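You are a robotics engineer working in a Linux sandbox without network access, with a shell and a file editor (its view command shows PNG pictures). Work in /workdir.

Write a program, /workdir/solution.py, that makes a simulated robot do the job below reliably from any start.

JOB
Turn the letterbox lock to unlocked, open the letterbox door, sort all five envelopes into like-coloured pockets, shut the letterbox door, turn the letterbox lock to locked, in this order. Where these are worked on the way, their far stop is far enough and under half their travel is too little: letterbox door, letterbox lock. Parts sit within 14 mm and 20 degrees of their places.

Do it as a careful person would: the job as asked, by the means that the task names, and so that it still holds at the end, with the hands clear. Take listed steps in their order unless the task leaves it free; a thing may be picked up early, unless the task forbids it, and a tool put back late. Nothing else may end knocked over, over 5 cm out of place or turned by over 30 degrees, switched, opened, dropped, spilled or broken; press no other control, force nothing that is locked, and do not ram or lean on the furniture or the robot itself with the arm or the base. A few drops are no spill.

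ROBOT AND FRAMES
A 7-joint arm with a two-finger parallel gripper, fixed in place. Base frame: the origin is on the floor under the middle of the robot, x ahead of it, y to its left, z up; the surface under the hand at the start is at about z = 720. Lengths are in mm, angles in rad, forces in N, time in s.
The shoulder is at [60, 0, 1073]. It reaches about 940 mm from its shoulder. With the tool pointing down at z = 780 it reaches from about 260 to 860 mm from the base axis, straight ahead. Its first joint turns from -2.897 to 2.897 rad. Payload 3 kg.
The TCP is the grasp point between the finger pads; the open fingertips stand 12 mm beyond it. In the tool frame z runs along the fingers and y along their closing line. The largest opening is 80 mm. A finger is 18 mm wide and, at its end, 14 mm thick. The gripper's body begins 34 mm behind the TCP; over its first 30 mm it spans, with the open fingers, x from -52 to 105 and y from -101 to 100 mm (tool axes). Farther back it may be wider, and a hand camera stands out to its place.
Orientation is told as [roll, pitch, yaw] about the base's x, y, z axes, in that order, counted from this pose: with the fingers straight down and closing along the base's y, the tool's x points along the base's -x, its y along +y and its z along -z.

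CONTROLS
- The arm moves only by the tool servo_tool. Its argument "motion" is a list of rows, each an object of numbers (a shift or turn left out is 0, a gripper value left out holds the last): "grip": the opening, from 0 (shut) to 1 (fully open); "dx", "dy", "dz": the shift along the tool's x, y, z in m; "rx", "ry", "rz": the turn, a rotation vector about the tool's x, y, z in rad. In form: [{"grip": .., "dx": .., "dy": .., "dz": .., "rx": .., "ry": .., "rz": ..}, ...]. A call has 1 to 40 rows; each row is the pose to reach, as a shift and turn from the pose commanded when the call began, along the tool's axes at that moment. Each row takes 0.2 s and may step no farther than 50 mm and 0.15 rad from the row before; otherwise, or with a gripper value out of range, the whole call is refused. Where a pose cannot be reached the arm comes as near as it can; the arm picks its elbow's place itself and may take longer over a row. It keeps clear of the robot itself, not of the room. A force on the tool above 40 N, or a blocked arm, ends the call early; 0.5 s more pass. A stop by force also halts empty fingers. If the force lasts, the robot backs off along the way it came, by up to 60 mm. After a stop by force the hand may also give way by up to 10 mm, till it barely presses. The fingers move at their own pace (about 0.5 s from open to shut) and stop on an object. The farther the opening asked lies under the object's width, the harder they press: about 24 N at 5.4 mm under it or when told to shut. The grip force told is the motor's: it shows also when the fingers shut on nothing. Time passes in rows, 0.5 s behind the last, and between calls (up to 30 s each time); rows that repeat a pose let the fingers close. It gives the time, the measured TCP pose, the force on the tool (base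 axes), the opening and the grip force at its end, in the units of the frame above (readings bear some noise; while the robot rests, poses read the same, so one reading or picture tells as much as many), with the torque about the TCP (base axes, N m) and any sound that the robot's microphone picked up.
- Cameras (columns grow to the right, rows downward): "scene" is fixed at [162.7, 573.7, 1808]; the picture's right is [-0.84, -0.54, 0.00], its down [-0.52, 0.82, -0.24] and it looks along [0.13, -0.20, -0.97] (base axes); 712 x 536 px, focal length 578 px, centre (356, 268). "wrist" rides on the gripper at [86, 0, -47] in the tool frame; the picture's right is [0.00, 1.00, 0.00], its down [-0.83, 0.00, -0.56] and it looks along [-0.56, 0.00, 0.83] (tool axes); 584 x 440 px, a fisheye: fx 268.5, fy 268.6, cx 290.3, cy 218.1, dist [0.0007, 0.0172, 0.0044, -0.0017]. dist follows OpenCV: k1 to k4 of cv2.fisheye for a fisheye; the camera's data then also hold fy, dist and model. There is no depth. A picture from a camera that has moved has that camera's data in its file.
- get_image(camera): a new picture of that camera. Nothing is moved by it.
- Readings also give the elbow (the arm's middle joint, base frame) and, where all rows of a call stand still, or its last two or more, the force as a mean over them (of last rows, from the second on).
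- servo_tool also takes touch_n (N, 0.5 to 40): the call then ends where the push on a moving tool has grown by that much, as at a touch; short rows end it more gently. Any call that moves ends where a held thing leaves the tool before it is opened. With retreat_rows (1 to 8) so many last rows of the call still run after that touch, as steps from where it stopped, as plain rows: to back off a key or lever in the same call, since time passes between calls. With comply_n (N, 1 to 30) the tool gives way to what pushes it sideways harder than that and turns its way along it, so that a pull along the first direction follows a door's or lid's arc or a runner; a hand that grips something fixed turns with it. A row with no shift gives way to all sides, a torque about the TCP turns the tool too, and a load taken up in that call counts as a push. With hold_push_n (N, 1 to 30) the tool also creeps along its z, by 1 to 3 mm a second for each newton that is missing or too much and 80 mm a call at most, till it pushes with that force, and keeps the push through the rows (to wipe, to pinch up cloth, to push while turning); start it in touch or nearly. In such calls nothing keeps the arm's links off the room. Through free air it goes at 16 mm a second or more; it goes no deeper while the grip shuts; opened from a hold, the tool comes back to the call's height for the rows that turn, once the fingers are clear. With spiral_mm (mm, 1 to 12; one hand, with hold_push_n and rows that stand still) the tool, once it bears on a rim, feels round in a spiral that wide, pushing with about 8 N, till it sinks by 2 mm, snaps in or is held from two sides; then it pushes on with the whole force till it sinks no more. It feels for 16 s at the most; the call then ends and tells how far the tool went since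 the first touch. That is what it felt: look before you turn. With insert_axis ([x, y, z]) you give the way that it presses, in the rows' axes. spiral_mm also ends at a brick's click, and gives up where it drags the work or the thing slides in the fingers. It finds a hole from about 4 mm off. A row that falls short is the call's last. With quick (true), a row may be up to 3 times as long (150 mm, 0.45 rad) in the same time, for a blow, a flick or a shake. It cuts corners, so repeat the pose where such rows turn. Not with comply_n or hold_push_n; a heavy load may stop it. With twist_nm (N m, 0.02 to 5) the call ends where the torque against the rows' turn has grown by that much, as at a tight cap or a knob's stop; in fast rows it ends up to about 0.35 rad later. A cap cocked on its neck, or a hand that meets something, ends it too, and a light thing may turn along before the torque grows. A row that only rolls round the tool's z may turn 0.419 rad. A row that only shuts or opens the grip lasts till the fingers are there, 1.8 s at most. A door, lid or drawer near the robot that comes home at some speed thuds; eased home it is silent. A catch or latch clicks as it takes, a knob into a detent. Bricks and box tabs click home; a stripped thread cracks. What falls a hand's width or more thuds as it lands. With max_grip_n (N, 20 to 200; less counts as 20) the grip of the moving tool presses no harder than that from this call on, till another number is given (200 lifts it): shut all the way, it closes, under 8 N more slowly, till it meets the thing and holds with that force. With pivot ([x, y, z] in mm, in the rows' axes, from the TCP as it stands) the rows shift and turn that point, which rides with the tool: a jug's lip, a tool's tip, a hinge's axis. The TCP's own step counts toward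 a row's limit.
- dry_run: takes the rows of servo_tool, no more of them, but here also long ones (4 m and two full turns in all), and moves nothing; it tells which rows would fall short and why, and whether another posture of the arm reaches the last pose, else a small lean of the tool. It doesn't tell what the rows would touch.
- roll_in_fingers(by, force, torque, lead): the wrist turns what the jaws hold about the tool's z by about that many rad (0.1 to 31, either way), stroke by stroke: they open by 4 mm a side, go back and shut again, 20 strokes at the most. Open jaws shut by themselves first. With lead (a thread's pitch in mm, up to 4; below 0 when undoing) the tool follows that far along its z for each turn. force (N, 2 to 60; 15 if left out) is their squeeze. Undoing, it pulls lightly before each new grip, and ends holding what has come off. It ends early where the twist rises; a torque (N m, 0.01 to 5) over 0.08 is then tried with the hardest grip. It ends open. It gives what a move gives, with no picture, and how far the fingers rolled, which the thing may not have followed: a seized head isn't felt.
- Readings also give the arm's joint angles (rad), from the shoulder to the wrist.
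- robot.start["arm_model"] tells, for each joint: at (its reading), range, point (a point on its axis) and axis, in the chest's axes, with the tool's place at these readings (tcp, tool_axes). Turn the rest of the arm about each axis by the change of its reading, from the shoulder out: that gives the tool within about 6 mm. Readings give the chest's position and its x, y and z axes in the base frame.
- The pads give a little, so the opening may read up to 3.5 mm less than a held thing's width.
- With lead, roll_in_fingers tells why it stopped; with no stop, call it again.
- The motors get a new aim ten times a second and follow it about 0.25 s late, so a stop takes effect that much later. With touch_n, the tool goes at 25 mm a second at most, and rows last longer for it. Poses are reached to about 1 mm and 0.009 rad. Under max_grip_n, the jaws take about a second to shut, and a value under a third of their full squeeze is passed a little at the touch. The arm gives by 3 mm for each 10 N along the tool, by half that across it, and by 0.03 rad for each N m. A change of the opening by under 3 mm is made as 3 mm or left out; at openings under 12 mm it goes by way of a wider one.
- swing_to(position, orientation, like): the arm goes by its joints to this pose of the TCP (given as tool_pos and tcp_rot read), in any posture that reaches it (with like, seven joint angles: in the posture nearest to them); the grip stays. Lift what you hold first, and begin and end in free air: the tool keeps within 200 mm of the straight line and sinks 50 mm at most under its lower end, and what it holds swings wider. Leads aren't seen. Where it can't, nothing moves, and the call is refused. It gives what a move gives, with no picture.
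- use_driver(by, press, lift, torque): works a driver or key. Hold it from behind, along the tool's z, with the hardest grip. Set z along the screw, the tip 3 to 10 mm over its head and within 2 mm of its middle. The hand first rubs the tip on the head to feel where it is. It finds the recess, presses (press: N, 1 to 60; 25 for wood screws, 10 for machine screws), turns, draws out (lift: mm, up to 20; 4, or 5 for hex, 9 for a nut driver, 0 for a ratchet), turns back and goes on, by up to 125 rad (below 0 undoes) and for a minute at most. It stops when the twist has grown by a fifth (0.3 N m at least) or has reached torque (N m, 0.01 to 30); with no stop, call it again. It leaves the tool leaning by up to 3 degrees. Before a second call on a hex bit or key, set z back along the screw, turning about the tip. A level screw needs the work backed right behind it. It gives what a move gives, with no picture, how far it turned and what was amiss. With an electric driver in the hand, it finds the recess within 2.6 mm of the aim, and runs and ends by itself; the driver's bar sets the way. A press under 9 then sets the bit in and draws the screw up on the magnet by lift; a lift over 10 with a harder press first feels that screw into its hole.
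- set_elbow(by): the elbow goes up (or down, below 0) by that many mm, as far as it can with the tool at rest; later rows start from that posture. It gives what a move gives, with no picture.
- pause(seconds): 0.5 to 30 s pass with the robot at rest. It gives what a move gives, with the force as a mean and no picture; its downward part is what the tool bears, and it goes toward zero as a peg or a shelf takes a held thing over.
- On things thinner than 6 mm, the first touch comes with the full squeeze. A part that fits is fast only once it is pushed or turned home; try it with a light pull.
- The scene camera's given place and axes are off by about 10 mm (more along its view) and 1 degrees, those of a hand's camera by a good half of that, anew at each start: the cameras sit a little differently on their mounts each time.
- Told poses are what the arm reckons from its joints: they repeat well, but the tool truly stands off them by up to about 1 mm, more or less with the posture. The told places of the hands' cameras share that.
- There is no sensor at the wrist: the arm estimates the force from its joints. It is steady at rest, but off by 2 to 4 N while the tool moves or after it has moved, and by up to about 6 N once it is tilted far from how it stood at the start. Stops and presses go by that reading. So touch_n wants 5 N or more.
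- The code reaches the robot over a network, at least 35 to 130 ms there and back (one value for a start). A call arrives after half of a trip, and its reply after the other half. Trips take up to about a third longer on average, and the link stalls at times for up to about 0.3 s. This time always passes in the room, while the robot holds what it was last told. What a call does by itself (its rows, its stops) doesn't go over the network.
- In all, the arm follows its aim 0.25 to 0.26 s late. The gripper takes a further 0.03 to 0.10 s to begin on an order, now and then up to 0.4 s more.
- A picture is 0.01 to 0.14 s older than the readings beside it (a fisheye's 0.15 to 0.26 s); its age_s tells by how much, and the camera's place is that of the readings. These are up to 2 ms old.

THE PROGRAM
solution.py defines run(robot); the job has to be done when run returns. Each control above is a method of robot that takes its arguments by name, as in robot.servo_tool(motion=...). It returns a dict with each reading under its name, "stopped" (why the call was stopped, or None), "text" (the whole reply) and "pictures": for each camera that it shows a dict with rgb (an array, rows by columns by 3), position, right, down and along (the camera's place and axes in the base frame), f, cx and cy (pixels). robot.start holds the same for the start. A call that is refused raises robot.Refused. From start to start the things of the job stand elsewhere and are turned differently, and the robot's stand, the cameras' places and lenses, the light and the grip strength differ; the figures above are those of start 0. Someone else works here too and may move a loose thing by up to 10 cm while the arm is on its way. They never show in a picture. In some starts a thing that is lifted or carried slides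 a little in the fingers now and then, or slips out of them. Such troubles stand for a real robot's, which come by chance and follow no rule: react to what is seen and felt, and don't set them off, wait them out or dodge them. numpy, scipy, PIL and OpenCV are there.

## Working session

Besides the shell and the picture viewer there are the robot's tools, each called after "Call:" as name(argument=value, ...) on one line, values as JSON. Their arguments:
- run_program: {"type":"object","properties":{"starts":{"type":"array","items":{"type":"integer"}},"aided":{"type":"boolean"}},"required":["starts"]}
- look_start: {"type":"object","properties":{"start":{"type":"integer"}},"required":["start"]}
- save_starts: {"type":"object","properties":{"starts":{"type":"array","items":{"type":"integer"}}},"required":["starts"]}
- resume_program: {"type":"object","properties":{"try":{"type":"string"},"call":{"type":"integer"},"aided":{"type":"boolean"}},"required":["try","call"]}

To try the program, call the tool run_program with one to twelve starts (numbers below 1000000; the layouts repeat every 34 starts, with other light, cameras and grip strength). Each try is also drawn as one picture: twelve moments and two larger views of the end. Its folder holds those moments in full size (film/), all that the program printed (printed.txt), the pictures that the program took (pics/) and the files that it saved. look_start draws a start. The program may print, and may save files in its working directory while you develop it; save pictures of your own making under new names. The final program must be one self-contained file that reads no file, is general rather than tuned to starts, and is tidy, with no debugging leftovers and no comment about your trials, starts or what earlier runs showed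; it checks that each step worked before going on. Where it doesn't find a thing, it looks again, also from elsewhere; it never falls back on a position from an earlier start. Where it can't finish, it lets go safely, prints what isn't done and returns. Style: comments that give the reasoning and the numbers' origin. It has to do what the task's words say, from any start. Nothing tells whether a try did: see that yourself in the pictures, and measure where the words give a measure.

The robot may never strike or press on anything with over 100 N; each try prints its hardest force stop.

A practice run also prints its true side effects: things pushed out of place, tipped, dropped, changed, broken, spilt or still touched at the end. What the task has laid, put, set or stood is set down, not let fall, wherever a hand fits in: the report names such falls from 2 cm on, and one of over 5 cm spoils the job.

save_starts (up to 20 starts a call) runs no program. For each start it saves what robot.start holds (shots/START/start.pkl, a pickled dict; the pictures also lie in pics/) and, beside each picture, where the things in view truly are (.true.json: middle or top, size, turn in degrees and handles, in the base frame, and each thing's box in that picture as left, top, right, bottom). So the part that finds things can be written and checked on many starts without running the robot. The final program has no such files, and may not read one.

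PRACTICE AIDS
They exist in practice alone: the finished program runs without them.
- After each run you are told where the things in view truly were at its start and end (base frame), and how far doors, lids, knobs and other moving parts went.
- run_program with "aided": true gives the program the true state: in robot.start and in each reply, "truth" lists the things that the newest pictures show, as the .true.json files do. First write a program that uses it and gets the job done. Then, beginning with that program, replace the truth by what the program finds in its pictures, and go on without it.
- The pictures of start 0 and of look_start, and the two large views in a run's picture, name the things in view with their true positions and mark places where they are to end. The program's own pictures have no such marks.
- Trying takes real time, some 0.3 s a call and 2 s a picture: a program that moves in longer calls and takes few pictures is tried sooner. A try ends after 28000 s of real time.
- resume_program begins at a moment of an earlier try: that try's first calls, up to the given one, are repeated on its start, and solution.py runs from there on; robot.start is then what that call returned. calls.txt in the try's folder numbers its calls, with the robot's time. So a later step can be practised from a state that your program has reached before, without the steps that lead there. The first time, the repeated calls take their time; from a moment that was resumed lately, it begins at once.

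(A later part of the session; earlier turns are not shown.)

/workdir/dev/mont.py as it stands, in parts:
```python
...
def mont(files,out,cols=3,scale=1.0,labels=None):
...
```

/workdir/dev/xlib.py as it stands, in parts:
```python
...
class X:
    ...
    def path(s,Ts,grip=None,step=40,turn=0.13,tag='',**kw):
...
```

Call:
run_program(starts=[147,148,149,150,151,152,153,155,156,157,158,159], aided=false)

```text
start 147: the program ran to its end; ended at 657 s after 384 calls; force stops 0; side effects: none; picture: runs/081_start147/film.png
truly, at the start (base frame, mm): letterbox lock middle [407.0, 528.0, 863.0], turned to 0.0 degrees (shut 0.0, open 90.0); letterbox door middle [342.0, 545.0, 858.0], turned to 0.0 degrees (shut 0.0, open 112.0); sorting rack middle [598.0, 373.0, 776.0], turned -122.0 degrees; brown envelope middle [367.0, 591.0, 832.0], turned -110.0 degrees; red envelope middle [482.0, 171.0, 781.0], turned -56.0 degrees; purple envelope middle [429.0, 135.0, 781.0], turned -56.0 degrees; orange envelope middle [509.0, 189.0, 781.0], turned -56.0 degrees; teal envelope middle [456.0, 153.0, 781.0], turned -56.0 degrees; black key middle [394.0, 516.0, 863.0], turned 70.0 degrees; letterbox middle [357.0, 586.0, 866.0], turned -20.0 degrees; letter stand middle [466.0, 160.0, 738.0], turned -56.0 degrees
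truly, at the end (base frame, mm): letterbox lock middle [405.0, 529.0, 863.0], turned to 0.7 degrees (shut 0.0, open 90.0); letterbox door middle [340.0, 547.0, 858.0], turned to 0.1 degrees (shut 0.0, open 112.0); sorting rack middle [598.0, 373.0, 776.0], turned -122.0 degrees; brown envelope middle [546.0, 401.0, 791.0], turned 58.0 degrees; red envelope middle [573.0, 383.0, 796.0], turned -122.0 degrees; purple envelope middle [602.0, 369.0, 807.0], turned -122.0 degrees; orange envelope middle [630.0, 352.0, 816.0], turned -122.0 degrees; teal envelope middle [658.0, 337.0, 826.0], turned -122.0 degrees; black key middle [392.0, 517.0, 863.0], turned 69.0 degrees; letterbox middle [356.0, 588.0, 866.0], turned -21.0 degrees; letter stand middle [466.0, 160.0, 738.0], turned -56.0 degrees
truly, parts that move: letterbox lock turns from 0 (shut) to 90 (open) degrees: 0 at the start, 0 to 90 on the way, 0.7 at the end; letterbox door turns from 0 (shut) to 112 (open) degrees: 0 at the start, 0 to 112 on the way, 0.1 at the end; letter scale tare button slides from 0 (shut) to 2 (open) mm: -0 at the start, -0 to -0 on the way, -0 at the end

start 148: the program ran to its end; ended at 743 s after 442 calls; force stops 0; side effects: none; picture: runs/081_start148/film.png
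truly, at the start (base frame, mm): letterbox door middle [395.0, 545.0, 858.0], turned to 0.0 degrees (shut 0.0, open 112.0); sorting rack middle [679.0, 413.0, 776.0], turned 71.0 degrees; red envelope middle [533.0, 246.0, 781.0], turned -44.0 degrees; purple envelope middle [488.0, 200.0, 781.0], turned -44.0 degrees; orange envelope middle [555.0, 269.0, 781.0], turned -44.0 degrees; teal envelope middle [511.0, 223.0, 781.0], turned -44.0 degrees; black key middle [419.0, 491.0, 863.0], turned 32.0 degrees; letterbox middle [432.0, 569.0, 866.0], turned -58.0 degrees; letter stand middle [519.0, 232.0, 738.0], turned -44.0 degrees
truly, at the end (base frame, mm): letterbox lock middle [436.0, 492.0, 863.0], turned to 0.1 degrees (shut 0.0, open 90.0); letterbox door middle [395.0, 545.0, 858.0], turned to 0.1 degrees (shut 0.0, open 112.0); sorting rack middle [679.0, 413.0, 776.0], turned 71.0 degrees; brown envelope middle [735.0, 392.0, 791.0], turned 71.0 degrees; red envelope middle [704.0, 404.0, 796.0], turned -109.0 degrees; purple envelope middle [675.0, 417.0, 806.0], turned -109.0 degrees; orange envelope middle [642.0, 421.0, 816.0], turned 71.0 degrees; teal envelope middle [613.0, 434.0, 826.0], turned -109.0 degrees; black key middle [418.0, 490.0, 863.0], turned 32.0 degrees; letterbox middle [433.0, 568.0, 866.0], turned -58.0 degrees; letter stand middle [520.0, 232.0, 738.0], turned -44.0 degrees
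truly, parts that move: letterbox door turns from 0 (shut) to 112 (open) degrees: 0 at the start, 0 to 112 on the way, 0.1 at the end; letterbox lock turns from 0 (shut) to 90 (open) degrees: 0 at the start, 0 to 89.8 on the way, 0.1 at the end; letter scale tare button slides from 0 (shut) to 2 (open) mm: -0 at the start, -0 to -0 on the way, -0 at the end

start 149: the program ran to its end; ended at 754 s after 434 calls; force stops 0; side effects: none; picture: runs/081_start149/film.png
truly, at the start (base frame, mm): letterbox lock middle [433.0, 491.0, 863.0], turned to 0.0 degrees (shut 0.0, open 90.0); letterbox door middle [390.0, 543.0, 858.0], turned to 0.0 degrees (shut 0.0, open 112.0); sorting rack middle [707.0, 393.0, 776.0], turned 100.0 degrees; brown envelope middle [437.0, 565.0, 832.0], turned -146.0 degrees; red envelope middle [499.0, 219.0, 781.0], turned -55.0 degrees; purple envelope middle [446.0, 182.0, 781.0], turned -55.0 degrees; orange envelope middle [525.0, 237.0, 781.0], turned -55.0 degrees; teal envelope middle [473.0, 201.0, 781.0], turned -55.0 degrees; black key middle [415.0, 489.0, 863.0], turned 34.0 degrees; letter stand middle [483.0, 208.0, 738.0], turned -55.0 degrees; letterbox middle [427.0, 567.0, 866.0], turned -56.0 degrees
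truly, at the end (base frame, mm): letterbox lock middle [438.0, 490.0, 863.0], turned to 0.0 degrees (shut 0.0, open 90.0); letterbox door middle [393.0, 541.0, 858.0], turned to 0.1 degrees (shut 0.0, open 112.0); sorting rack middle [707.0, 393.0, 776.0], turned 100.0 degrees; brown envelope middle [754.0, 401.0, 791.0], turned 100.0 degrees; red envelope middle [724.0, 395.0, 796.0], turned -80.0 degrees; purple envelope middle [693.0, 386.0, 806.0], turned 100.0 degrees; orange envelope middle [660.0, 387.0, 816.0], turned -80.0 degrees; teal envelope middle [628.0, 384.0, 826.0], turned -80.0 degrees; black key middle [420.0, 488.0, 863.0], turned 36.0 degrees; letterbox middle [429.0, 567.0, 866.0], turned -54.0 degrees; letter stand middle [484.0, 209.0, 738.0], turned -54.0 degrees
truly, parts that move: letterbox lock turns from 0 (shut) to 90 (open) degrees: 0 at the start, 0 to 89.9 on the way, 0 at the end; letterbox door turns from 0 (shut) to 112 (open) degrees: 0 at the start, 0 to 112 on the way, 0.1 at the end; letter scale tare button slides from 0 (shut) to 2 (open) mm: -0 at the start, -0 to -0 on the way, -0 at the end; top drawer slides from 0 (shut) to 380 (open) mm: 0 at the start, 0 to 0 on the way, 0 at the end

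start 150: the program ran to its end; ended at 640 s after 383 calls; force stops 0; side effects: none; picture: runs/081_start150/film.png
truly, at the start (base frame, mm): letterbox lock middle [431.0, 601.0, 863.0], turned to 0.0 degrees (shut 0.0, open 90.0); letterbox door middle [364.0, 607.0, 858.0], turned to 0.0 degrees (shut 0.0, open 112.0); sorting rack middle [630.0, 433.0, 776.0], turned -119.0 degrees; red envelope middle [402.0, 282.0, 781.0], turned -71.0 degrees; purple envelope middle [341.0, 261.0, 781.0], turned -71.0 degrees; orange envelope middle [432.0, 292.0, 781.0], turned -71.0 degrees; teal envelope middle [371.0, 271.0, 781.0], turned -71.0 degrees; letter stand middle [383.0, 275.0, 738.0], turned -71.0 degrees; black key middle [420.0, 587.0, 863.0], turned 79.0 degrees; rubber stamp middle [672.0, 226.0, 759.0], turned -57.0 degrees; letterbox middle [372.0, 651.0, 866.0], turned -11.0 degrees
truly, at the end (base frame, mm): letterbox lock middle [431.0, 603.0, 863.0], turned to 2.6 degrees (shut 0.0, open 90.0); letterbox door middle [365.0, 610.0, 858.0], turned to 0.0 degrees (shut 0.0, open 112.0); sorting rack middle [630.0, 433.0, 776.0], turned -119.0 degrees; brown envelope middle [576.0, 459.0, 791.0], turned 61.0 degrees; red envelope middle [608.0, 448.0, 796.0], turned -119.0 degrees; purple envelope middle [636.0, 433.0, 806.0], turned -119.0 degrees; orange envelope middle [662.0, 414.0, 816.0], turned -119.0 degrees; teal envelope middle [691.0, 401.0, 826.0], turned -119.0 degrees; black key middle [421.0, 590.0, 863.0], turned 79.0 degrees; letterbox middle [373.0, 653.0, 866.0], turned -11.0 degrees; letter stand middle [383.0, 275.0, 738.0], turned -71.0 degrees
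truly, parts that move: letterbox lock turns from 0 (shut) to 90 (open) degrees: 0 at the start, 0 to 87.3 on the way, 2.6 at the end; letterbox door turns from 0 (shut) to 112 (open) degrees: 0 at the start, 0 to 112 on the way, 0 at the end; letter scale tare button slides from 0 (shut) to 2 (open) mm: -0 at the start, -0 to -0 on the way, -0 at the end

start 151: the program ran to its end; ended at 684 s after 414 calls; force stops 0; side effects: none; picture: runs/081_start151/film.png
truly, at the start (base frame, mm): letterbox door middle [370.0, 532.0, 858.0], turned to 0.0 degrees (shut 0.0, open 112.0); sorting rack middle [667.0, 363.0, 776.0], turned -142.0 degrees; red envelope middle [466.0, 202.0, 781.0], turned -25.0 degrees; purple envelope middle [440.0, 144.0, 781.0], turned -25.0 degrees; orange envelope middle [480.0, 232.0, 781.0], turned -25.0 degrees; teal envelope middle [453.0, 173.0, 781.0], turned -25.0 degrees; black key middle [417.0, 495.0, 863.0], turned 60.0 degrees; letterbox middle [392.0, 571.0, 866.0], turned -30.0 degrees
truly, at the end (base frame, mm): letterbox lock middle [435.0, 508.0, 863.0], turned to 0.9 degrees (shut 0.0, open 90.0); letterbox door middle [373.0, 534.0, 858.0], turned to 0.1 degrees (shut 0.0, open 112.0); sorting rack middle [667.0, 363.0, 776.0], turned -142.0 degrees; brown envelope middle [627.0, 409.0, 791.0], turned 38.0 degrees; red envelope middle [650.0, 385.0, 796.0], turned -142.0 degrees; purple envelope middle [671.0, 360.0, 806.0], turned -142.0 degrees; orange envelope middle [690.0, 334.0, 816.0], turned -142.0 degrees; teal envelope middle [709.0, 309.0, 826.0], turned -142.0 degrees; black key middle [420.0, 498.0, 863.0], turned 61.0 degrees; letterbox middle [395.0, 573.0, 866.0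], turned -29.0 degrees; letter stand middle [457.0, 182.0, 738.0], turned -25.0 degrees
truly, parts that move: letterbox door turns from 0 (shut) to 112 (open) degrees: 0 at the start, 0 to 112 on the way, 0.1 at the end; letterbox lock turns from 0 (shut) to 90 (open) degrees: 0 at the start, 0 to 88.8 on the way, 0.9 at the end

start 152: the program ran to its end; ended at 1508 s after 1014 calls; force stops 0; side effects: none; picture: runs/081_start152/film.png
truly, at the start (base frame, mm): letterbox door middle [414.0, 618.0, 858.0], turned to 0.0 degrees (shut 0.0, open 112.0); sorting rack middle [637.0, 447.0, 776.0], turned 107.0 degrees; red envelope middle [441.0, 254.0, 781.0], turned -55.0 degrees; purple envelope middle [388.0, 217.0, 781.0], turned -55.0 degrees; orange envelope middle [467.0, 272.0, 781.0], turned -55.0 degrees; teal envelope middle [415.0, 235.0, 781.0], turned -55.0 degrees; black key middle [455.0, 574.0, 863.0], turned 52.0 degrees; letterbox middle [442.0, 653.0, 866.0], turned -38.0 degrees
truly, at the end (base frame, mm): letterbox lock middle [476.0, 585.0, 863.0], turned to 0.6 degrees (shut 0.0, open 90.0); letterbox door middle [418.0, 619.0, 858.0], turned to 0.0 degrees (shut 0.0, open 112.0); sorting rack middle [637.0, 447.0, 776.0], turned 107.0 degrees; brown envelope middle [435.0, 255.0, 756.0], turned 19.0 degrees; red envelope middle [653.0, 451.0, 796.0], turned -73.0 degrees; purple envelope middle [623.0, 440.0, 806.0], turned 107.0 degrees; orange envelope middle [593.0, 429.0, 816.0], turned 107.0 degrees; teal envelope middle [563.0, 419.0, 826.0], turned 107.0 degrees; black key middle [460.0, 577.0, 863.0], turned 53.0 degrees; letterbox middle [445.0, 655.0, 866.0], turned -36.0 degrees; letter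 stand middle [425.0, 242.0, 738.0], turned -55.0 degrees
truly, parts that move: letterbox door turns from 0 (shut) to 112 (open) degrees: 0 at the start, 0 to 112 on the way, 0 at the end; letterbox lock turns from 0 (shut) to 90 (open) degrees: 0 at the start, 0 to 89.3 on the way, 0.6 at the end; letter scale tare button slides from 0 (shut) to 2 (open) mm: -0 at the start, -0 to -0 on the way, -0 at the end
Not done: sort the brown envelope (it is not seen in its pocket).

start 153: the program ran to its end; ended at 675 s after 389 calls; force stops 0; side effects: none; picture: runs/081_start153/film.png
truly, at the start (base frame, mm): letterbox door middle [358.0, 677.0, 858.0], turned to 0.0 degrees (shut 0.0, open 112.0); sorting rack middle [622.0, 439.0, 776.0], turned -62.0 degrees; red envelope middle [470.0, 266.0, 781.0], turned -13.0 degrees; purple envelope middle [455.0, 203.0, 781.0], turned -13.0 degrees; orange envelope middle [477.0, 297.0, 781.0], turned -13.0 degrees; teal envelope middle [462.0, 234.0, 781.0], turned -13.0 degrees; black key middle [375.0, 620.0, 863.0], turned 25.0 degrees
truly, at the end (base frame, mm): letterbox lock middle [397.0, 619.0, 863.0], turned to 1.7 degrees (shut 0.0, open 90.0); letterbox door middle [362.0, 676.0, 858.0], turned to 0.0 degrees (shut 0.0, open 112.0); sorting rack middle [622.0, 439.0, 776.0], turned -62.0 degrees; brown envelope middle [570.0, 411.0, 791.0], turned -62.0 degrees; red envelope middle [599.0, 426.0, 797.0], turned -62.0 degrees; purple envelope middle [628.0, 440.0, 807.0], turned -62.0 degrees; orange envelope middle [654.0, 459.0, 817.0], turned -62.0 degrees; teal envelope middle [685.0, 468.0, 827.0], turned -62.0 degrees; black key middle [380.0, 619.0, 863.0],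 turned 26.0 degrees; letterbox middle [402.0, 695.0, 866.0], turned -64.0 degrees
truly, parts that move: letterbox door turns from 0 (shut) to 112 (open) degrees: 0 at the start, 0 to 112 on the way, 0 at the end; letterbox lock turns from 0 (shut) to 90 (open) degrees: 0 at the start, 0 to 88.8 on the way, 1.7 at the end; letter scale tare button slides from 0 (shut) to 2 (open) mm: -0 at the start, -0 to -0 on the way, -0 at the end; top drawer slides from 0 (shut) to 380 (open) mm: 0 at the start, 0 to 0 on the way, 0 at the end

start 155: the program ran to its end; ended at 647 s after 382 calls; force stops 0; side effects: none; picture: runs/081_start155/film.png
truly, at the start (base frame, mm): letterbox lock middle [450.0, 620.0, 863.0], turned to 0.0 degrees (shut 0.0, open 90.0); letterbox door middle [413.0, 676.0, 858.0], turned to 0.0 degrees (shut 0.0, open 112.0); sorting rack middle [670.0, 478.0, 776.0], turned -38.0 degrees; brown envelope middle [463.0, 693.0, 832.0], turned -153.0 degrees; red envelope middle [623.0, 243.0, 781.0], turned -51.0 degrees; purple envelope middle [573.0, 203.0, 781.0], turned -51.0 degrees; orange envelope middle [648.0, 263.0, 781.0], turned -51.0 degrees; teal envelope middle [598.0, 223.0, 781.0], turned -51.0 degrees; black key middle [432.0, 620.0, 863.0], turned 27.0 degrees; letter stand middle [608.0, 231.0, 738.0], turned -51.0 degrees
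truly, at the end (base frame, mm): letterbox lock middle [449.0, 621.0, 863.0], turned to 1.0 degrees (shut 0.0, open 90.0); letterbox door middle [414.0, 678.0, 858.0], turned to 0.2 degrees (shut 0.0, open 112.0); sorting rack middle [670.0, 478.0, 776.0], turned -38.0 degrees; brown envelope middle [631.0, 432.0, 791.0], turned -38.0 degrees; red envelope middle [653.0, 457.0, 796.0], turned -38.0 degrees; purple envelope middle [675.0, 480.0, 807.0], turned -38.0 degrees; orange envelope middle [693.0, 507.0, 816.0], turned -38.0 degrees; teal envelope middle [711.0, 534.0, 826.0], turned -38.0 degrees; black key middle [431.0, 621.0, 863.0], turned 26.0 degrees; letterbox middle [454.0, 698.0, 866.0], turned -64.0 degrees
truly, parts that move: letterbox lock turns from 0 (shut) to 90 (open) degrees: 0 at the start, 0 to 89.8 on the way, 1 at the end; letterbox door turns from 0 (shut) to 112 (open) degrees: 0 at the start, 0 to 112 on the way, 0.2 at the end

start 156: the program ran to its end; ended at 672 s after 408 calls; force stops 0; side effects: none; picture: runs/081_start156/film.png
truly, at the start (base frame, mm): letterbox door middle [301.0, 661.0, 858.0], turned to 0.0 degrees (shut 0.0, open 112.0); sorting rack middle [523.0, 486.0, 776.0], turned -113.0 degrees; red envelope middle [450.0, 260.0, 781.0], turned -43.0 degrees; purple envelope middle [406.0, 213.0, 781.0], turned -43.0 degrees; orange envelope middle [472.0, 283.0, 781.0], turned -43.0 degrees; teal envelope middle [428.0, 237.0, 781.0], turned -43.0 degrees; letter stand middle [437.0, 246.0, 738.0], turned -43.0 degrees; rubber stamp middle [672.0, 226.0, 759.0], turned -57.0 degrees
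truly, at the end (base frame, mm): letterbox lock middle [345.0, 612.0, 863.0], turned to 0.7 degrees (shut 0.0, open 90.0); letterbox door middle [301.0, 663.0, 858.0], turned to 0.0 degrees (shut 0.0, open 112.0); sorting rack middle [523.0, 486.0, 776.0], turned -113.0 degrees; brown envelope middle [469.0, 513.0, 791.0], turned 67.0 degrees; red envelope middle [498.0, 496.0, 796.0], turned -113.0 degrees; purple envelope middle [528.0, 486.0, 806.0], turned -113.0 degrees; orange envelope middle [559.0, 476.0, 816.0], turned -113.0 degrees; teal envelope middle [588.0, 463.0, 826.0], turned -113.0 degrees; black key middle [327.0, 610.0, 863.0], turned 35.0 degrees; letterbox middle [338.0, 688.0, 866.0], turned -55.0 degrees
truly, parts that move: letterbox door turns from 0 (shut) to 112 (open) degrees: 0 at the start, 0 to 112 on the way, 0 at the end; letterbox lock turns from 0 (shut) to 90 (open) degrees: 0 at the start, 0 to 89.3 on the way, 0.7 at the end; letter scale tare button slides from 0 (shut) to 2 (open) mm: -0 at the start, -0 to -0 on the way, -0 at the end

start 157: the program ran to its end; ended at 757 s after 427 calls; force stops 0; side effects: none; picture: runs/081_start157/film.png
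truly, at the start (base frame, mm): letterbox door middle [382.0, 579.0, 858.0], turned to 0.0 degrees (shut 0.0, open 112.0); sorting rack middle [639.0, 422.0, 776.0], turned 34.0 degrees; red envelope middle [427.0, 268.0, 781.0], turned -64.0 degrees; purple envelope middle [370.0, 240.0, 781.0], turned -64.0 degrees; orange envelope middle [456.0, 282.0, 781.0], turned -64.0 degrees; teal envelope middle [399.0, 254.0, 781.0], turned -64.0 degrees; letter stand middle [410.0, 259.0, 738.0], turned -64.0 degrees; rubber stamp middle [672.0, 226.0, 759.0], turned -57.0 degrees; ink pad middle [806.0, 205.0, 728.0], turned -41.0 degrees
truly, at the end (base frame, mm): letterbox lock middle [438.0, 549.0, 863.0], turned to 1.9 degrees (shut 0.0, open 90.0); letterbox door middle [378.0, 578.0, 858.0], turned to 0.0 degrees (shut 0.0, open 112.0); sorting rack middle [639.0, 422.0, 776.0], turned 34.0 degrees; brown envelope middle [673.0, 373.0, 791.0], turned 34.0 degrees; red envelope middle [657.0, 402.0, 796.0], turned 34.0 degrees; purple envelope middle [634.0, 425.0, 806.0], turned -146.0 degrees; orange envelope middle [616.0, 452.0, 816.0], turned -146.0 degrees; teal envelope middle [603.0, 481.0, 826.0], turned -146.0 degrees; black key middle [423.0, 540.0, 863.0], turned 58.0 degrees; letterbox middle [402.0, 616.0, 866.0], turned -32.0 degrees; letter stand middle [411.0, 260.0, 738.0], turned -64.0 degrees
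truly, parts that move: letterbox door turns from 0 (shut) to 112 (open) degrees: 0 at the start, 0 to 112 on the way, 0 at the end; letterbox lock turns from 0 (shut) to 90 (open) degrees: 0 at the start, 0 to 88.7 on the way, 1.9 at the end; letter scale tare button slides from 0 (shut) to 2 (open) mm: -0 at the start, -0 to -0 on the way, -0 at the end

start 158: the program ran to its end; ended at 709 s after 417 calls; force stops 0; side effects: none; picture: runs/081_start158/film.png
truly, at the start (base frame, mm): letterbox door middle [395.0, 610.0, 858.0], turned to 0.0 degrees (shut 0.0, open 112.0); sorting rack middle [636.0, 483.0, 776.0], turned 78.0 degrees; red envelope middle [505.0, 275.0, 781.0], turned -40.0 degrees; purple envelope middle [464.0, 226.0, 781.0], turned -40.0 degrees; orange envelope middle [525.0, 300.0, 781.0], turned -40.0 degrees; teal envelope middle [484.0, 250.0, 781.0], turned -40.0 degrees
truly, at the end (base frame, mm): letterbox lock middle [461.0, 595.0, 863.0], turned to 2.7 degrees (shut 0.0, open 90.0); letterbox door middle [396.0, 613.0, 858.0], turned to 0.0 degrees (shut 0.0, open 112.0); sorting rack middle [636.0, 483.0, 776.0], turned 78.0 degrees; brown envelope middle [694.0, 468.0, 791.0], turned 78.0 degrees; red envelope middle [661.0, 473.0, 796.0], turned -102.0 degrees; purple envelope middle [631.0, 485.0, 806.0], turned -102.0 degrees; orange envelope middle [600.0, 492.0, 816.0], turned -102.0 degrees; teal envelope middle [569.0, 499.0, 826.0], turned -102.0 degrees; black key middle [448.0, 583.0, 863.0], turned 69.0 degrees; letterbox middle [412.0, 654.0, 866.0], turned -21.0 degrees; letter stand middle [492.0, 260.0, 738.0], turned -39.0 degrees
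truly, parts that move: letterbox door turns from 0 (shut) to 112 (open) degrees: 0 at the start, 0 to 112 on the way, 0 at the end; letterbox lock turns from 0 (shut) to 90 (open) degrees: 0 at the start, 0 to 87.8 on the way, 2.7 at the end; letter scale tare button slides from 0 (shut) to 2 (open) mm: -0 at the start, -0 to -0 on the way, -0 at the end

start 159: the program ran to its end; ended at 677 s after 404 calls; force stops 0; side effects: none; picture: runs/081_start159/film.png
truly, at the start (base frame, mm): letterbox door middle [376.0, 677.0, 858.0], turned to 0.0 degrees (shut 0.0, open 112.0); sorting rack middle [658.0, 499.0, 776.0], turned -162.0 degrees; red envelope middle [409.0, 354.0, 781.0], turned -44.0 degrees; purple envelope middle [364.0, 309.0, 781.0], turned -44.0 degrees; orange envelope middle [431.0, 377.0, 781.0], turned -44.0 degrees; teal envelope middle [387.0, 331.0, 781.0], turned -44.0 degrees; black key middle [411.0, 629.0, 863.0], turned 45.0 degrees; letter stand middle [396.0, 341.0, 738.0], turned -44.0 degrees
truly, at the end (base frame, mm): letterbox lock middle [430.0, 637.0, 863.0], turned to 2.0 degrees (shut 0.0, open 90.0); letterbox door middle [378.0, 679.0, 858.0], turned to 0.2 degrees (shut 0.0, open 112.0); sorting rack middle [658.0, 499.0, 776.0], turned -162.0 degrees; brown envelope middle [644.0, 545.0, 791.0], turned 18.0 degrees; red envelope middle [649.0, 514.0, 796.0], turned -162.0 degrees; purple envelope middle [664.0, 485.0, 806.0], turned -162.0 degrees; orange envelope middle [675.0, 455.0, 816.0], turned -162.0 degrees; teal envelope middle [685.0, 425.0, 826.0], turned -162.0 degrees; black key middle [408.0, 623.0, 862.0], turned 54.0 degrees; letterbox middle [410.0, 711.0,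 866.0], turned -45.0 degrees; letter stand middle [394.0, 339.0, 738.0], turned -44.0 degrees
truly, parts that move: letterbox door turns from 0 (shut) to 112 (open) degrees: 0 at the start, 0 to 112 on the way, 0.2 at the end; letterbox lock turns from 0 (shut) to 90 (open) degrees: 0 at the start, 0 to 88.1 on the way, 2 at the end
```

```bash
cd /workdir; md5sum solution.py dev/solution_u5.py; ls runs/081_start152 runs/081_start152/film; ls runs/081_start152/pics | wc -l; cat runs/081_start152/printed.txt; grep -n -i "left the\|stopp\|thud\|sound" runs/081_start152/calls.txt | head -40; sed -n 1,5p runs/081_start152/calls.txt
```

```text
73bf62b45ec102e7da2037b671c9b52a  solution.py
73bf62b45ec102e7da2037b671c9b52a  dev/solution_u5.py
runs/081_start152:
calls.txt
film
film.png
pics
printed.txt
solution.py

runs/081_start152/film:
00_0s.png
01_48s.png
02_84s.png
03_147s.png
04_235s.png
05_367s.png
06_510s.png
07_700s.png
08_864s.png
09_1063s.png
10_1242s.png
11_1508s.png
316
Not done: sort the brown envelope (it is not seen in its pocket).
1 1.8 s servo_tool
2 3.2 s swing_to
3 4.7 s swing_to
4 6.1 s swing_to
5 7.3 s pause
```

View /workdir/runs/081_start152/film.png

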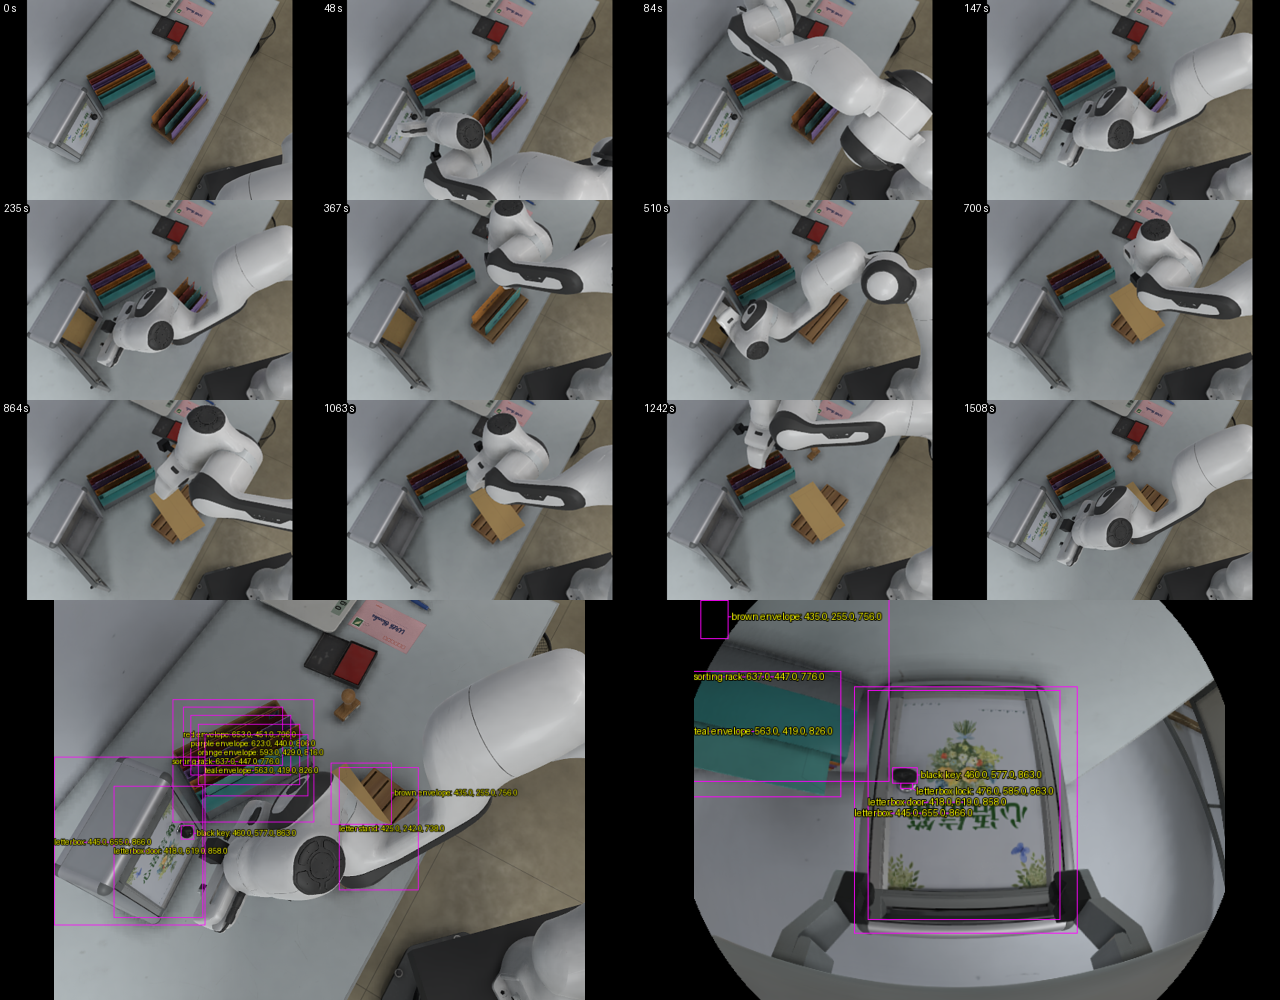

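View /workdir/runs/081_start159/film.png

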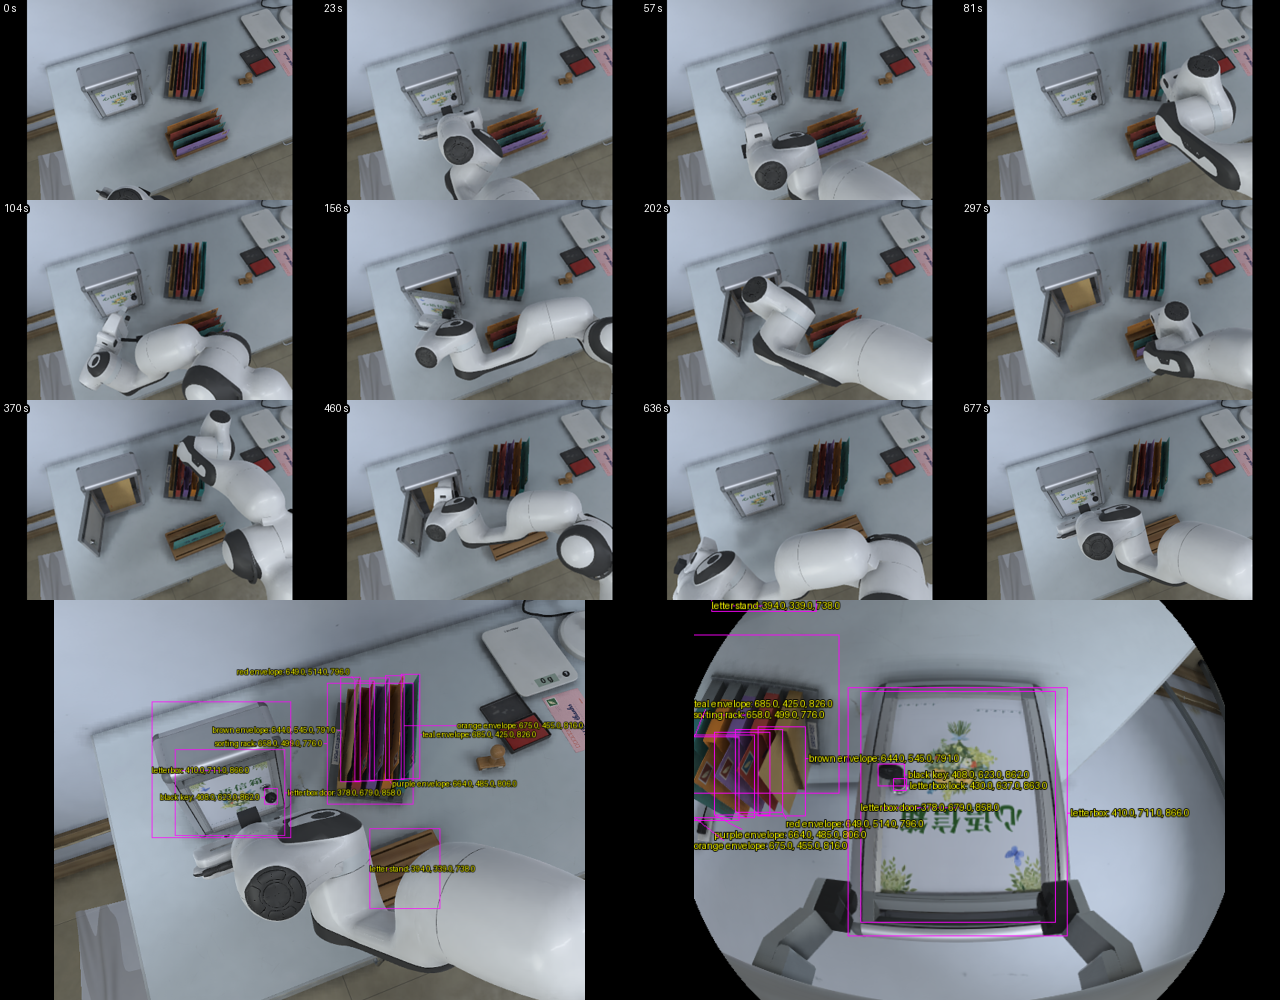

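```bash
cd /workdir; awk '$2>500 && $2<760' runs/081_start152/calls.txt | awk '{printf "%s:%s:%s ", $1,$2,substr($4,1,5)}'; echo; ls runs/081_start152/pics | grep png | tr '\n' ' '; cat runs/081_start152/pics/$(ls runs/081_start152/pics | grep json | sed -n 40p)
```

```text
306:502.3:swing 307:503.8:swing 308:504.9:swing 309:506.1:pause 310:506.2:get_i 311:510.3:servo 312:515.3:servo 313:516.9:servo 314:520.1:servo 315:522.5:servo 316:524.7:servo 317:526.0:pause 318:526.1:get_i 319:527.5:servo 320:529.0:swing 321:530.4:swing 322:531.6:pause 323:531.7:get_i 324:533.8:swing 325:535.1:swing 326:536.4:pause 327:536.4:get_i 328:538.4:servo 329:540.4:servo 330:542.8:servo 331:544.6:servo 332:550.8:servo 333:555.6:servo 334:558.2:servo 335:563.6:swing 336:564.9:swing 337:567.2:swing 338:568.8:swing 339:570.4:swing 340:572.0:swing 341:574.4:swing 342:576.0:swing 343:578.4:swing 344:580.1:swing 345:581.8:swing 346:583.0:pause 347:583.1:get_i 348:585.6:servo 349:590.0:servo 350:593.0:servo 351:596.9:swing 352:598.5:swing 353:600.0:swing 354:601.7:swing 355:603.3:swing 356:605.2:swing 357:606.5:pause 358:606.5:get_i 359:609.5:servo 360:615.5:servo 361:618.1:servo 362:619.7:servo 363:621.5:servo 364:622.9:servo 365:624.8:servo 366:626.4:swing 367:628.0:swing 368:629.8:swing 369:631.0:pause 370:631.1:get_i 371:633.5:swing 372:635.0:swing 373:636.5:swing 374:638.0:swing 375:639.6:swing 376:641.1:swing 377:642.7:swing 378:644.2:swing 379:645.5:pause 380:645.5:get_i 381:648.0:swing 382:649.6:swing 383:650.9:pause 384:651.0:get_i 385:653.0:servo 386:655.0:swing 387:656.6:swing 388:658.1:swing 389:659.6:swing 390:660.9:pause 391:661.0:get_i 392:662.9:swing 393:664.5:swing 394:665.8:pause 395:665.9:get_i 396:667.8:servo 397:669.4:swing 398:670.7:swing 399:672.0:pause 400:672.0:get_i 401:674.0:swing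 402:675.5:swing 403:676.9:swing 404:678.2:pause 405:678.3:get_i 406:680.1:swing 407:681.5:swing 408:682.8:pause 409:682.9:get_i 410:684.7:swing 411:686.1:swing 412:687.4:pause 413:687.5:get_i 414:689.4:servo 415:691.6:swing 416:693.1:swing 417:694.4:pause 418:694.4:get_i 419:696.5:swing 420:698.1:swing 421:699.6:swing 422:700.9:pause 423:701.0:get_i 424:702.8:swing 425:704.2:swing 426:705.5:pause 427:705.5:get_i 428:707.7:swing 429:710.0:swing 430:711.5:swing 431:713.0:swing 432:714.3:pause 433:714.3:get_i 434:716.2:servo 435:717.9:swing 436:719.4:swing 437:721.0:swing 438:722.6:swing 439:724.1:swing 440:725.4:pause 441:725.5:get_i 442:727.4:swing 443:728.9:swing 444:730.4:swing 445:731.6:pause 446:731.7:get_i 447:733.5:swing 448:734.9:swing 449:736.2:pause 450:736.2:get_i 451:738.2:swing 452:739.8:swing 453:741.3:swing 454:743.0:swing 455:744.3:pause 456:744.4:get_i 457:746.2:servo 458:748.0:swing 459:749.6:swing 460:751.2:swing 461:752.8:swing 462:754.4:swing 463:755.6:pause 464:755.7:get_i 465:757.7:swing 466:759.1:swing 
000_scene.png 000_wrist.png 007_wrist.png 012_wrist.png 019_wrist.png 025_wrist.png 029_wrist.png 032_wrist.png 038_wrist.png 043_wrist.png 050_wrist.png 061_wrist.png 073_wrist.png 084_wrist.png 095_wrist.png 1000_wrist.png 1004_wrist.png 1010_wrist.png 1014_wrist.png 1019_wrist.png 1027_wrist.png 102_wrist.png 1053_wrist.png 1057_wrist.png 1061_wrist.png 1071_wrist.png 1078_wrist.png 115_wrist.png 120_wrist.png 134_wrist.png 144_wrist.png 168_wrist.png 178_wrist.png 183_wrist.png 195_wrist.png 211_wrist.png 220_wrist.png 227_wrist.png 242_wrist.png 253_wrist.png 263_wrist.png 267_wrist.png 285_wrist.png 296_wrist.png 306_wrist.png 310_wrist.png 327_wrist.png 339_wrist.png 348_wrist.png 353_wrist.png 362_wrist.png 367_wrist.png 371_wrist.png 393_wrist.png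 405_wrist.png 418_wrist.png 428_wrist.png 432_wrist.png 439_wrist.png 444_wrist.png 449_wrist.png 454_wrist.png 458_wrist.png 462_wrist.png 467_wrist.png 473_wrist.png 477_wrist.png 483_wrist.png 491_wrist.png 496_wrist.png 500_wrist.png 507_wrist.png 515_wrist.png 520_wrist.png 524_wrist.png 530_wrist.png 539_wrist.png 544_wrist.png 548_wrist.png 554_wrist.png 558_wrist.png 563_wrist.png 571_wrist.png 581_wrist.png 585_wrist.png 592_wrist.png 596_wrist.png 602_wrist.png 607_wrist.png 611_wrist.png 615_wrist.png 620_wrist.png 625_wrist.png 629_wrist.png 635_wrist.png 644_wrist.png 649_wrist.png 653_wrist.png 659_wrist.png 667_wrist.png 672_wrist.png 677_wrist.png 683_wrist.png 691_wrist.png 696_wrist.png 700_wrist.png 706_wrist.png 710_wrist.png 715_wrist.png 722_wrist.png 732_wrist.png 736_wrist.png 743_wrist.png 747_wrist.png 753_wrist.png 758_wrist.png 762_wrist.png 766_wrist.png 771_wrist.png 776_wrist.png 780_wrist.png 786_wrist.png 794_wrist.png 800_wrist.png 804_wrist.png 810_wrist.png 818_wrist.png 823_wrist.png 827_wrist.png 833_wrist.png 841_wrist.png 847_wrist.png 851_wrist.png 857_wrist.png 861_wrist.png 866_wrist.png 873_wrist.png 883_wrist.png 888_wrist.png 897_wrist.png 901_wrist.png 906_wrist.png 911_wrist.png 915_wrist.png 919_wrist.png 924_wrist.png 929_wrist.png 933_wrist.png 939_wrist.png 948_wrist.png 953_wrist.png 957_wrist.png 963_wrist.png 971_wrist.png 976_wrist.png 980_wrist.png 986_wrist.png 994_wrist.png {"position": [601.9, 556.6, 1047.6], "right": [0.9587, 0.2847, -0.0007], "down": [0.2362, -0.7944, 0.5596], "along": [0.1588, -0.5366, -0.8287], "f": 268.5, "cx": 290.3, "cy": 218.1, "fy": 268.6, "dist": [0.0007, 0.0172, 0.0044, -0.0017], "model": "fisheye", "age_s": 0.173}
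```

```bash
cd /workdir/dev; cat src/f_strokes.py | sed -n 85,168p; cat src/z_debug.py; cat mont.py; cat xb.sh; cat mkres.py | head -40
```

```text
def edge_grip(along, depth, tilt):
    """The hand on an envelope's top edge, in the frame of that edge's middle."""
    return shift(along, 0, -depth) @ turn('y', -tilt) @ turn('x', 180)


def draw_stroke(card, held):
    """Down onto a card as it leans, and out with it. It is set upright about the middle of its slot
    first, because at its lean it jams there and lifts the stand. The fingers are thicker higher
    up, so they only go deep once nearly shut, or they would push the next card over."""
    up = CARD_TOP - CARD_PIVOT
    upright = shift(*carry(card, -up * Z)) @ turn('z', yaw_of(card)) @ shift(z=up) @ held
    at = drawn_back(card @ held, GRIP_DEPTH - 6)
    return [drawn_back(at, 140), drawn_back(at, 30), at, between(card @ held, upright, 0.3), upright,
            raised(upright, 40), raised(upright, 150)]


def tipping_stroke(card):
    """Tips a card over to the stand's +y by dragging its top edge with a shut finger's tip, which
    stands 12 mm beyond the TCP. The arm gives enough to press 2.5 mm too low."""
    at = shift(*card[:3, 3]) @ turn('z', yaw_of(card)) @ shift(0, 5, 12 - 2.5) @ turn('x', 180)
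    over = at @ shift(y=-15)
    return [raised(at, 100), raised(at, 12), at, over, raised(over, 100)]


def letter_grip(tilt):
    """PINCH, with the letter lying on a long edge, is a tilt of 62. On the way out of the box the
    letter creeps about 2 mm along."""
    return edge_grip(9 - LETTER[0] / 2, 11, tilt)


def envelope_outline(size, held):
    return carry(inv(held) @ turn('x', 90), outline(-size[0] / 2, size[0] / 2, -size[1], 0))


def steepening_stroke(tilt):
    """Rests the letter's far corner on the frame's origin and turns the hand upright about the
    pads. The letter starts dipped by 12 degrees, so that only this corner touches."""
    def at(u):
        return (shift(-5 * u, 0, 3 * u) @ turn('y', 12 * (1 - u)) @ shift(-LETTER[0] / 2, 0, LETTER[1])
                @ letter_grip(62 + (tilt - 62) * u))

    turning = [at(u) for u in np.linspace(0, 1, 8)]
    return [raised(turning[0], 130)] + turning + [raised(turning[-1], 130)]


def pocket_stroke(colour, held, flip, lean, short):
    """Puts an envelope into its pocket. It goes in along its own plane, so that it may have slid
    down in the fingers, and leans as it will rest, so that the hand clears the others. Short keeps
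    its near end that much off the floor, where the hand has no room lower down.
    The pocket is only 8 mm longer than the letter. So the letter's far corner dips in first, well
    short of the pocket's end, and goes up to that end; then the near corner follows."""
    length, height = size_of(colour)

    def at(forward, sunk, dip):
        middle = max(sunk, 0) / 2    # leaning about this point, it keeps off both walls alike
        plane = shift(0, POCKET_Y[colour], POCKET_RIM[colour] - middle) @ turn('x', -lean) @ turn('z', flip)
        foot = plane @ shift(forward, 0, middle - sunk) @ turn('y', dip, (length / 2, 0, 0))
        return foot @ shift(z=height) @ held

    back, ahead, dip = (0, 0, 0) if colour in SLOTS else (-12, (POCKET_LENGTH - length) / 2 - 1, 8)
    deepest = min(POCKET_DEPTH + 2, (POCKET_WIDTH - 3) / np.tan(np.radians(abs(lean))))
    down = at(-short / 8, deepest, np.degrees(short / length))
    return [at(back, -86, dip), at(back, -30, dip), at(back, 14, dip), at(ahead, 14, dip), at(ahead, 14, 0),
            at(0, 22, 0), down, drawn_back(down, 120)]


def dragging_stroke(start, goal, corner, yaw):
    """Slides an envelope between two places, given in the frame of the desk's edge, with both
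    fingertips: they grip paper better than the desk does. They press on this corner of it or, with
    none given, 20 mm inward of its middle."""
    spot = goal[:3, 3] + 20 * Y if corner is None else carry(goal, corner)
    end = shift(*spot + 13 * Z) @ turn('z', yaw) @ turn('x', 180)
    begin = start @ inv(goal) @ end
    return np.array([raised(begin, 130), begin, end, raised(end, 130)])


def lifting_strokes(colour, place, held):
    """The ways for a level hand to come down beside the desk and take an envelope by its faces,
    with this grip, at a corner that sticks out by enough for the fingers."""
    long_edge = shift(0, -size_of(colour)[1] / 2, 1) @ turn('x', 90)
    grips = [place @ turn('z', a) @ long_edge @ turn('z', b) @ held for a in (0, 180) for b in (0, 180)]
    return [[raised(drawn_back(T, 60), 190), drawn_back(T, 60), T, raised(T, 190)]
            for T in grips if T[1, 3] < -30]


# ---------------- debug wrapper (practice only)
import pickle,sys,time,traceback
TRUTH={};N=[0];J=[None]
np.set_printoptions(precision=1,suppress=True,linewidth=200)
def log(*a): print(*a,file=open('log.txt','a'))
def _upd(r):
    tr=r.get('truth')
    if tr:
        for t in (tr['things'] if isinstance(tr,dict) else tr): TRUTH[t['name']]=t
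def caller(k=2):
    return '.'.join(f.name for f in traceback.extract_stack() if f.name not in('caller','attempt','run','w','_look','<module>','<lambda>','_run','sort','find_things') and 'solution' in f.filename)
def state():
    t=TRUTH;b=t.get('letterbox',{})
    return f"t{J[0].arm.reply['time_s']:.0f} op{J[0].arm.opening} box{b.get('centre')} {b.get('yaw')} {b.get('tilt')} door {t.get('letterbox door',{}).get('now')} lock {t.get('letterbox lock',{}).get('now')}"
class Spy:
    def __init__(s,r): s.r=r;s.start=r.start;s.Refused=r.Refused;_upd(r.start)
    def __getattr__(s,n):
        def f(**k):
            try: r=getattr(s.r,n)(**k)
            except s.r.Refused as e: log('REFUSED',n,str(e)[:150]);raise
            _upd(r)
            if r.get('stopped'): log('STOP',caller(),r['stopped'][:100],r.get('wrist_force'),r.get('tool_pos'))
            if r.get('sound'): log('SOUND',caller(),r['sound'])
            if n=='get_image': s.pic=dict(r['pictures'][k['camera']])
            return r
        return f
_lk=Job.look
def _look(s):
    v=_lk(s);p=s.robot.pic;tag=caller().replace('.','-').replace('_','');im=p.pop('rgb');n=f'v{N[0]:02d}_{tag}_wrist';N[0]+=1
    p.update(T=s.arm.told,q=s.arm.joints,opening=s.arm.opening,truth=dict(TRUTH),pose=v.pose,at=dict(s.at),hand=s.arm.pose,door=s.door,untaken=list(s.untaken),side=s.side)
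    cv2.imwrite(n+'.png',im[...,::-1]);pickle.dump(p,open(n+'.pkl','wb'));log('look',n[:-6],state());return v
Job.look=_look
LAST=[0]
_fit=fit
def fit(*a,**k):
    r=_fit(*a,**k);LAST[0]=r[1]
    if sys._getframe(1).f_code.co_name not in('track','<genexpr>','<listcomp>'): log('  fit',sys._getframe(1).f_code.co_name,round(r[1],2))
    return r
_track=track
def track(*a,**k):
    r=_track(*a,**k);LAST[0]=r[1]
    if sys._getframe(1).f_code.co_name=='place': log('  placetrack',round(r[1],2),np.round(apart(r[0],a[2]),1))
    return r
def terr(s,name):
    b=TRUTH.get({BOX:'letterbox',RACK:'sorting rack',STAND:'letter stand',FALLEN:f'{s.fallen} envelope'}.get(name))
    if not b or name not in s.at: return ''
    D=inv(on_table(*b['centre'][:2],b['yaw']))@s.at[name];return f'err{D[:3,3]} {yaw_of(D):.1f}'
def lerr(s):
    e=TRUTH.get('brown envelope')
    if not e: return ''
    return f"corner{s.letter[:3,3]} err{(inv(s.at[BOX]@s.letter@shift(-60,-115))@[*e['centre'],1])[:3]} tilt {e['tilt']} lean {np.degrees(np.arcsin(-s.letter[2,2])):.1f} slew {np.degrees(np.arctan2(-s.letter[0,2],-s.letter[1,2])):.1f}"
def wrap(name,after):
    f=getattr(Job,name)
    def w(s,*a,**k):
        try: r=f(s,*a,**k)
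        except Trouble as e:
            if not getattr(e,'said',0): e.said=1;log('TROUBLE',caller(),name,e,round(LAST[0],2))
            raise
        if after: log('  '+name,after(s,r,*a))
        return r
    setattr(Job,name,w)
wrap('measure',lambda s,r,n,*a:f'{n} q{LAST[0]:.2f} moved {r:.1f} {terr(s,n)} door {s.door:.1f}')
wrap('survey',lambda s,r:[terr(s,n) for n in s.at])
wrap('calibrate',lambda s,r:f'{terr(s,BOX)} mount{s.mount[:3,3]} offs{np.degrees(s.arm.offsets)*10}')
wrap('see_key',lambda s,r:f'out {s.key_out:.1f} key {s.key:.1f}')
wrap('see_letter',lambda s,r,*a:f'{r} {lerr(s)}')
wrap('work_key',lambda s,r,*a:state());wrap('swing_door',lambda s,r,*a:state());wrap('choose_side',lambda s,r:s.side)
wrap('enter',lambda s,r,*a:f'{caller()} {r}')
wrap('find_fallen',lambda s,r,*a:f"{r} {terr(s,FALLEN)} {[TRUTH.get(a[0]+' envelope',{}).get(k) for k in('centre','yaw','tilt')]}")
wrap('find_brink',lambda s,r:f'd {-inv(r)[:2,3]} yaw {yaw_of(r):.1f}')
wrap('drag',lambda s,r,p,g:f'from {p[:2,3]} {yaw_of(p):.0f} to {(inv(s.at[BRINK])@s.at[FALLEN])[:2,3]} {yaw_of(inv(s.at[BRINK])@s.at[FALLEN]):.0f}')
wrap('pick_up',lambda s,r,*a:f'held {s.held[:3,3]} op {s.arm.opening}')
for n in 'set_lock open_door take_card take_letter steepen_grip place sort part_cards locate confirm check_hold back_off put_down'.split(): wrap(n,None)
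_bw=Job.best_way_in
def bw(s,*a):
    r=_bw(s,*a)
    if sys._getframe(1).f_code.co_name not in('take_card','choose_side'): log('  way',a[0],round(r[0],1),r[1:])
    return r
Job.best_way_in=bw
_in=Job.__init__
def init(s,robot): J[0]=s;_in(s,robot)
Job.__init__=init
_run=run
def run(robot):
    t=time.process_time();_run(Spy(robot));log('END',state(),'cpu',round(time.process_time()-t))
import sys,cv2,numpy as np
def mont(files,out,cols=3,scale=1.0,labels=None):
    ims=[cv2.imread(f) if isinstance(f,str) else f for f in files]
    h=max(i.shape[0] for i in ims); w=max(i.shape[1] for i in ims)
    rows=(len(ims)+cols-1)//cols
    M=np.zeros((rows*h,cols*w,3),np.uint8)
    for k,i in enumerate(ims):
        i=i.copy()
        lab=labels[k] if labels else (files[k][-34:] if isinstance(files[k],str) else str(k))
        cv2.putText(i,str(lab),(4,16),0,0.55,(0,255,255),1,cv2.LINE_AA)
        M[k//cols*h:k//cols*h+i.shape[0],k%cols*w:k%cols*w+i.shape[1]]=i
    if scale!=1: M=cv2.resize(M,None,fx=scale,fy=scale,interpolation=cv2.INTER_AREA if scale<1 else cv2.INTER_CUBIC)
    cv2.imwrite(out,M)
if __name__=='__main__':
    mont(sys.argv[4:],sys.argv[1],int(sys.argv[2]),float(sys.argv[3]))
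#!/bin/bash
cd /workdir/dev; ./build.sh debug; cat xh.py $1 >> ../solution.py
"""mkres.py RUN N 'code' : experiment that restores the Job from a logged view"""
exec(open('lib.py').read())
p=load(glob.glob(f'/workdir/runs/{sys.argv[1]}/v{int(sys.argv[2]):02d}_*.pkl')[0])
import re
v=View(p,p['q']);err=p['hand']@inv(p['T'])
L=open(f'/workdir/runs/{sys.argv[1]}/log.txt').read();offs=np.radians(np.array(re.findall(r'offs\[(.*?)\]',L)[-1].split(),float)/10)
mount=inv(arm_error(p['q'],offs)[0]@v.told)@p['pose']
open('xa.py','w').write(f'''
def run(robot):
    j=Job(Spy(robot));j.mount=np.array({mount.tolist()});j.arm.offsets=np.array({offs.tolist()})
    j.at={{k:np.array(v) for k,v in { {k:v.tolist() for k,v in p['at'].items()} }.items()}}
    j.door={p['door']};j.key=90;j.untaken={p['untaken']};j.in_rack=[c for c in POCKETS if c not in j.untaken];j.side={p['side']}
'''+''.join('    '+l+'\n' for l in sys.argv[3].split('\n')))
```

```bash
cd /workdir; python - <<'EOF'
import glob,os,sys
sys.path.insert(0,'dev')
from mont import mont
calls=[l.split() for l in open('runs/081_start152/calls.txt')]
gi=[c for c in calls if c[3].startswith('get_image')]
pics=sorted([p for p in glob.glob('runs/081_start152/pics/*_wrist.png') if not os.path.basename(p).startswith('000')],key=lambda p:int(os.path.basename(p).split('_')[0]))
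print(len(gi),len(pics))
sel=[(c,p) for c,p in zip(gi,pics) if 530<float(c[1])<690]
for c,p in sel: print(c[:2],p)
sel=sel[1:10]
mont([p for c,p in sel],'dev/m1.png',3,0.8,[f'call {c[0]} t{c[1]}' for c,p in sel])
EOF
```

```text
156 156
['323', '531.7'] runs/081_start152/pics/367_wrist.png
['327', '536.4'] runs/081_start152/pics/371_wrist.png
['347', '583.1'] runs/081_start152/pics/393_wrist.png
['358', '606.5'] runs/081_start152/pics/405_wrist.png
['370', '631.1'] runs/081_start152/pics/418_wrist.png
['380', '645.5'] runs/081_start152/pics/428_wrist.png
['384', '651.0'] runs/081_start152/pics/432_wrist.png
['391', '661.0'] runs/081_start152/pics/439_wrist.png
['395', '665.9'] runs/081_start152/pics/444_wrist.png
['400', '672.0'] runs/081_start152/pics/449_wrist.png
['405', '678.3'] runs/081_start152/pics/454_wrist.png
['409', '682.9'] runs/081_start152/pics/458_wrist.png
['413', '687.5'] runs/081_start152/pics/462_wrist.png
```

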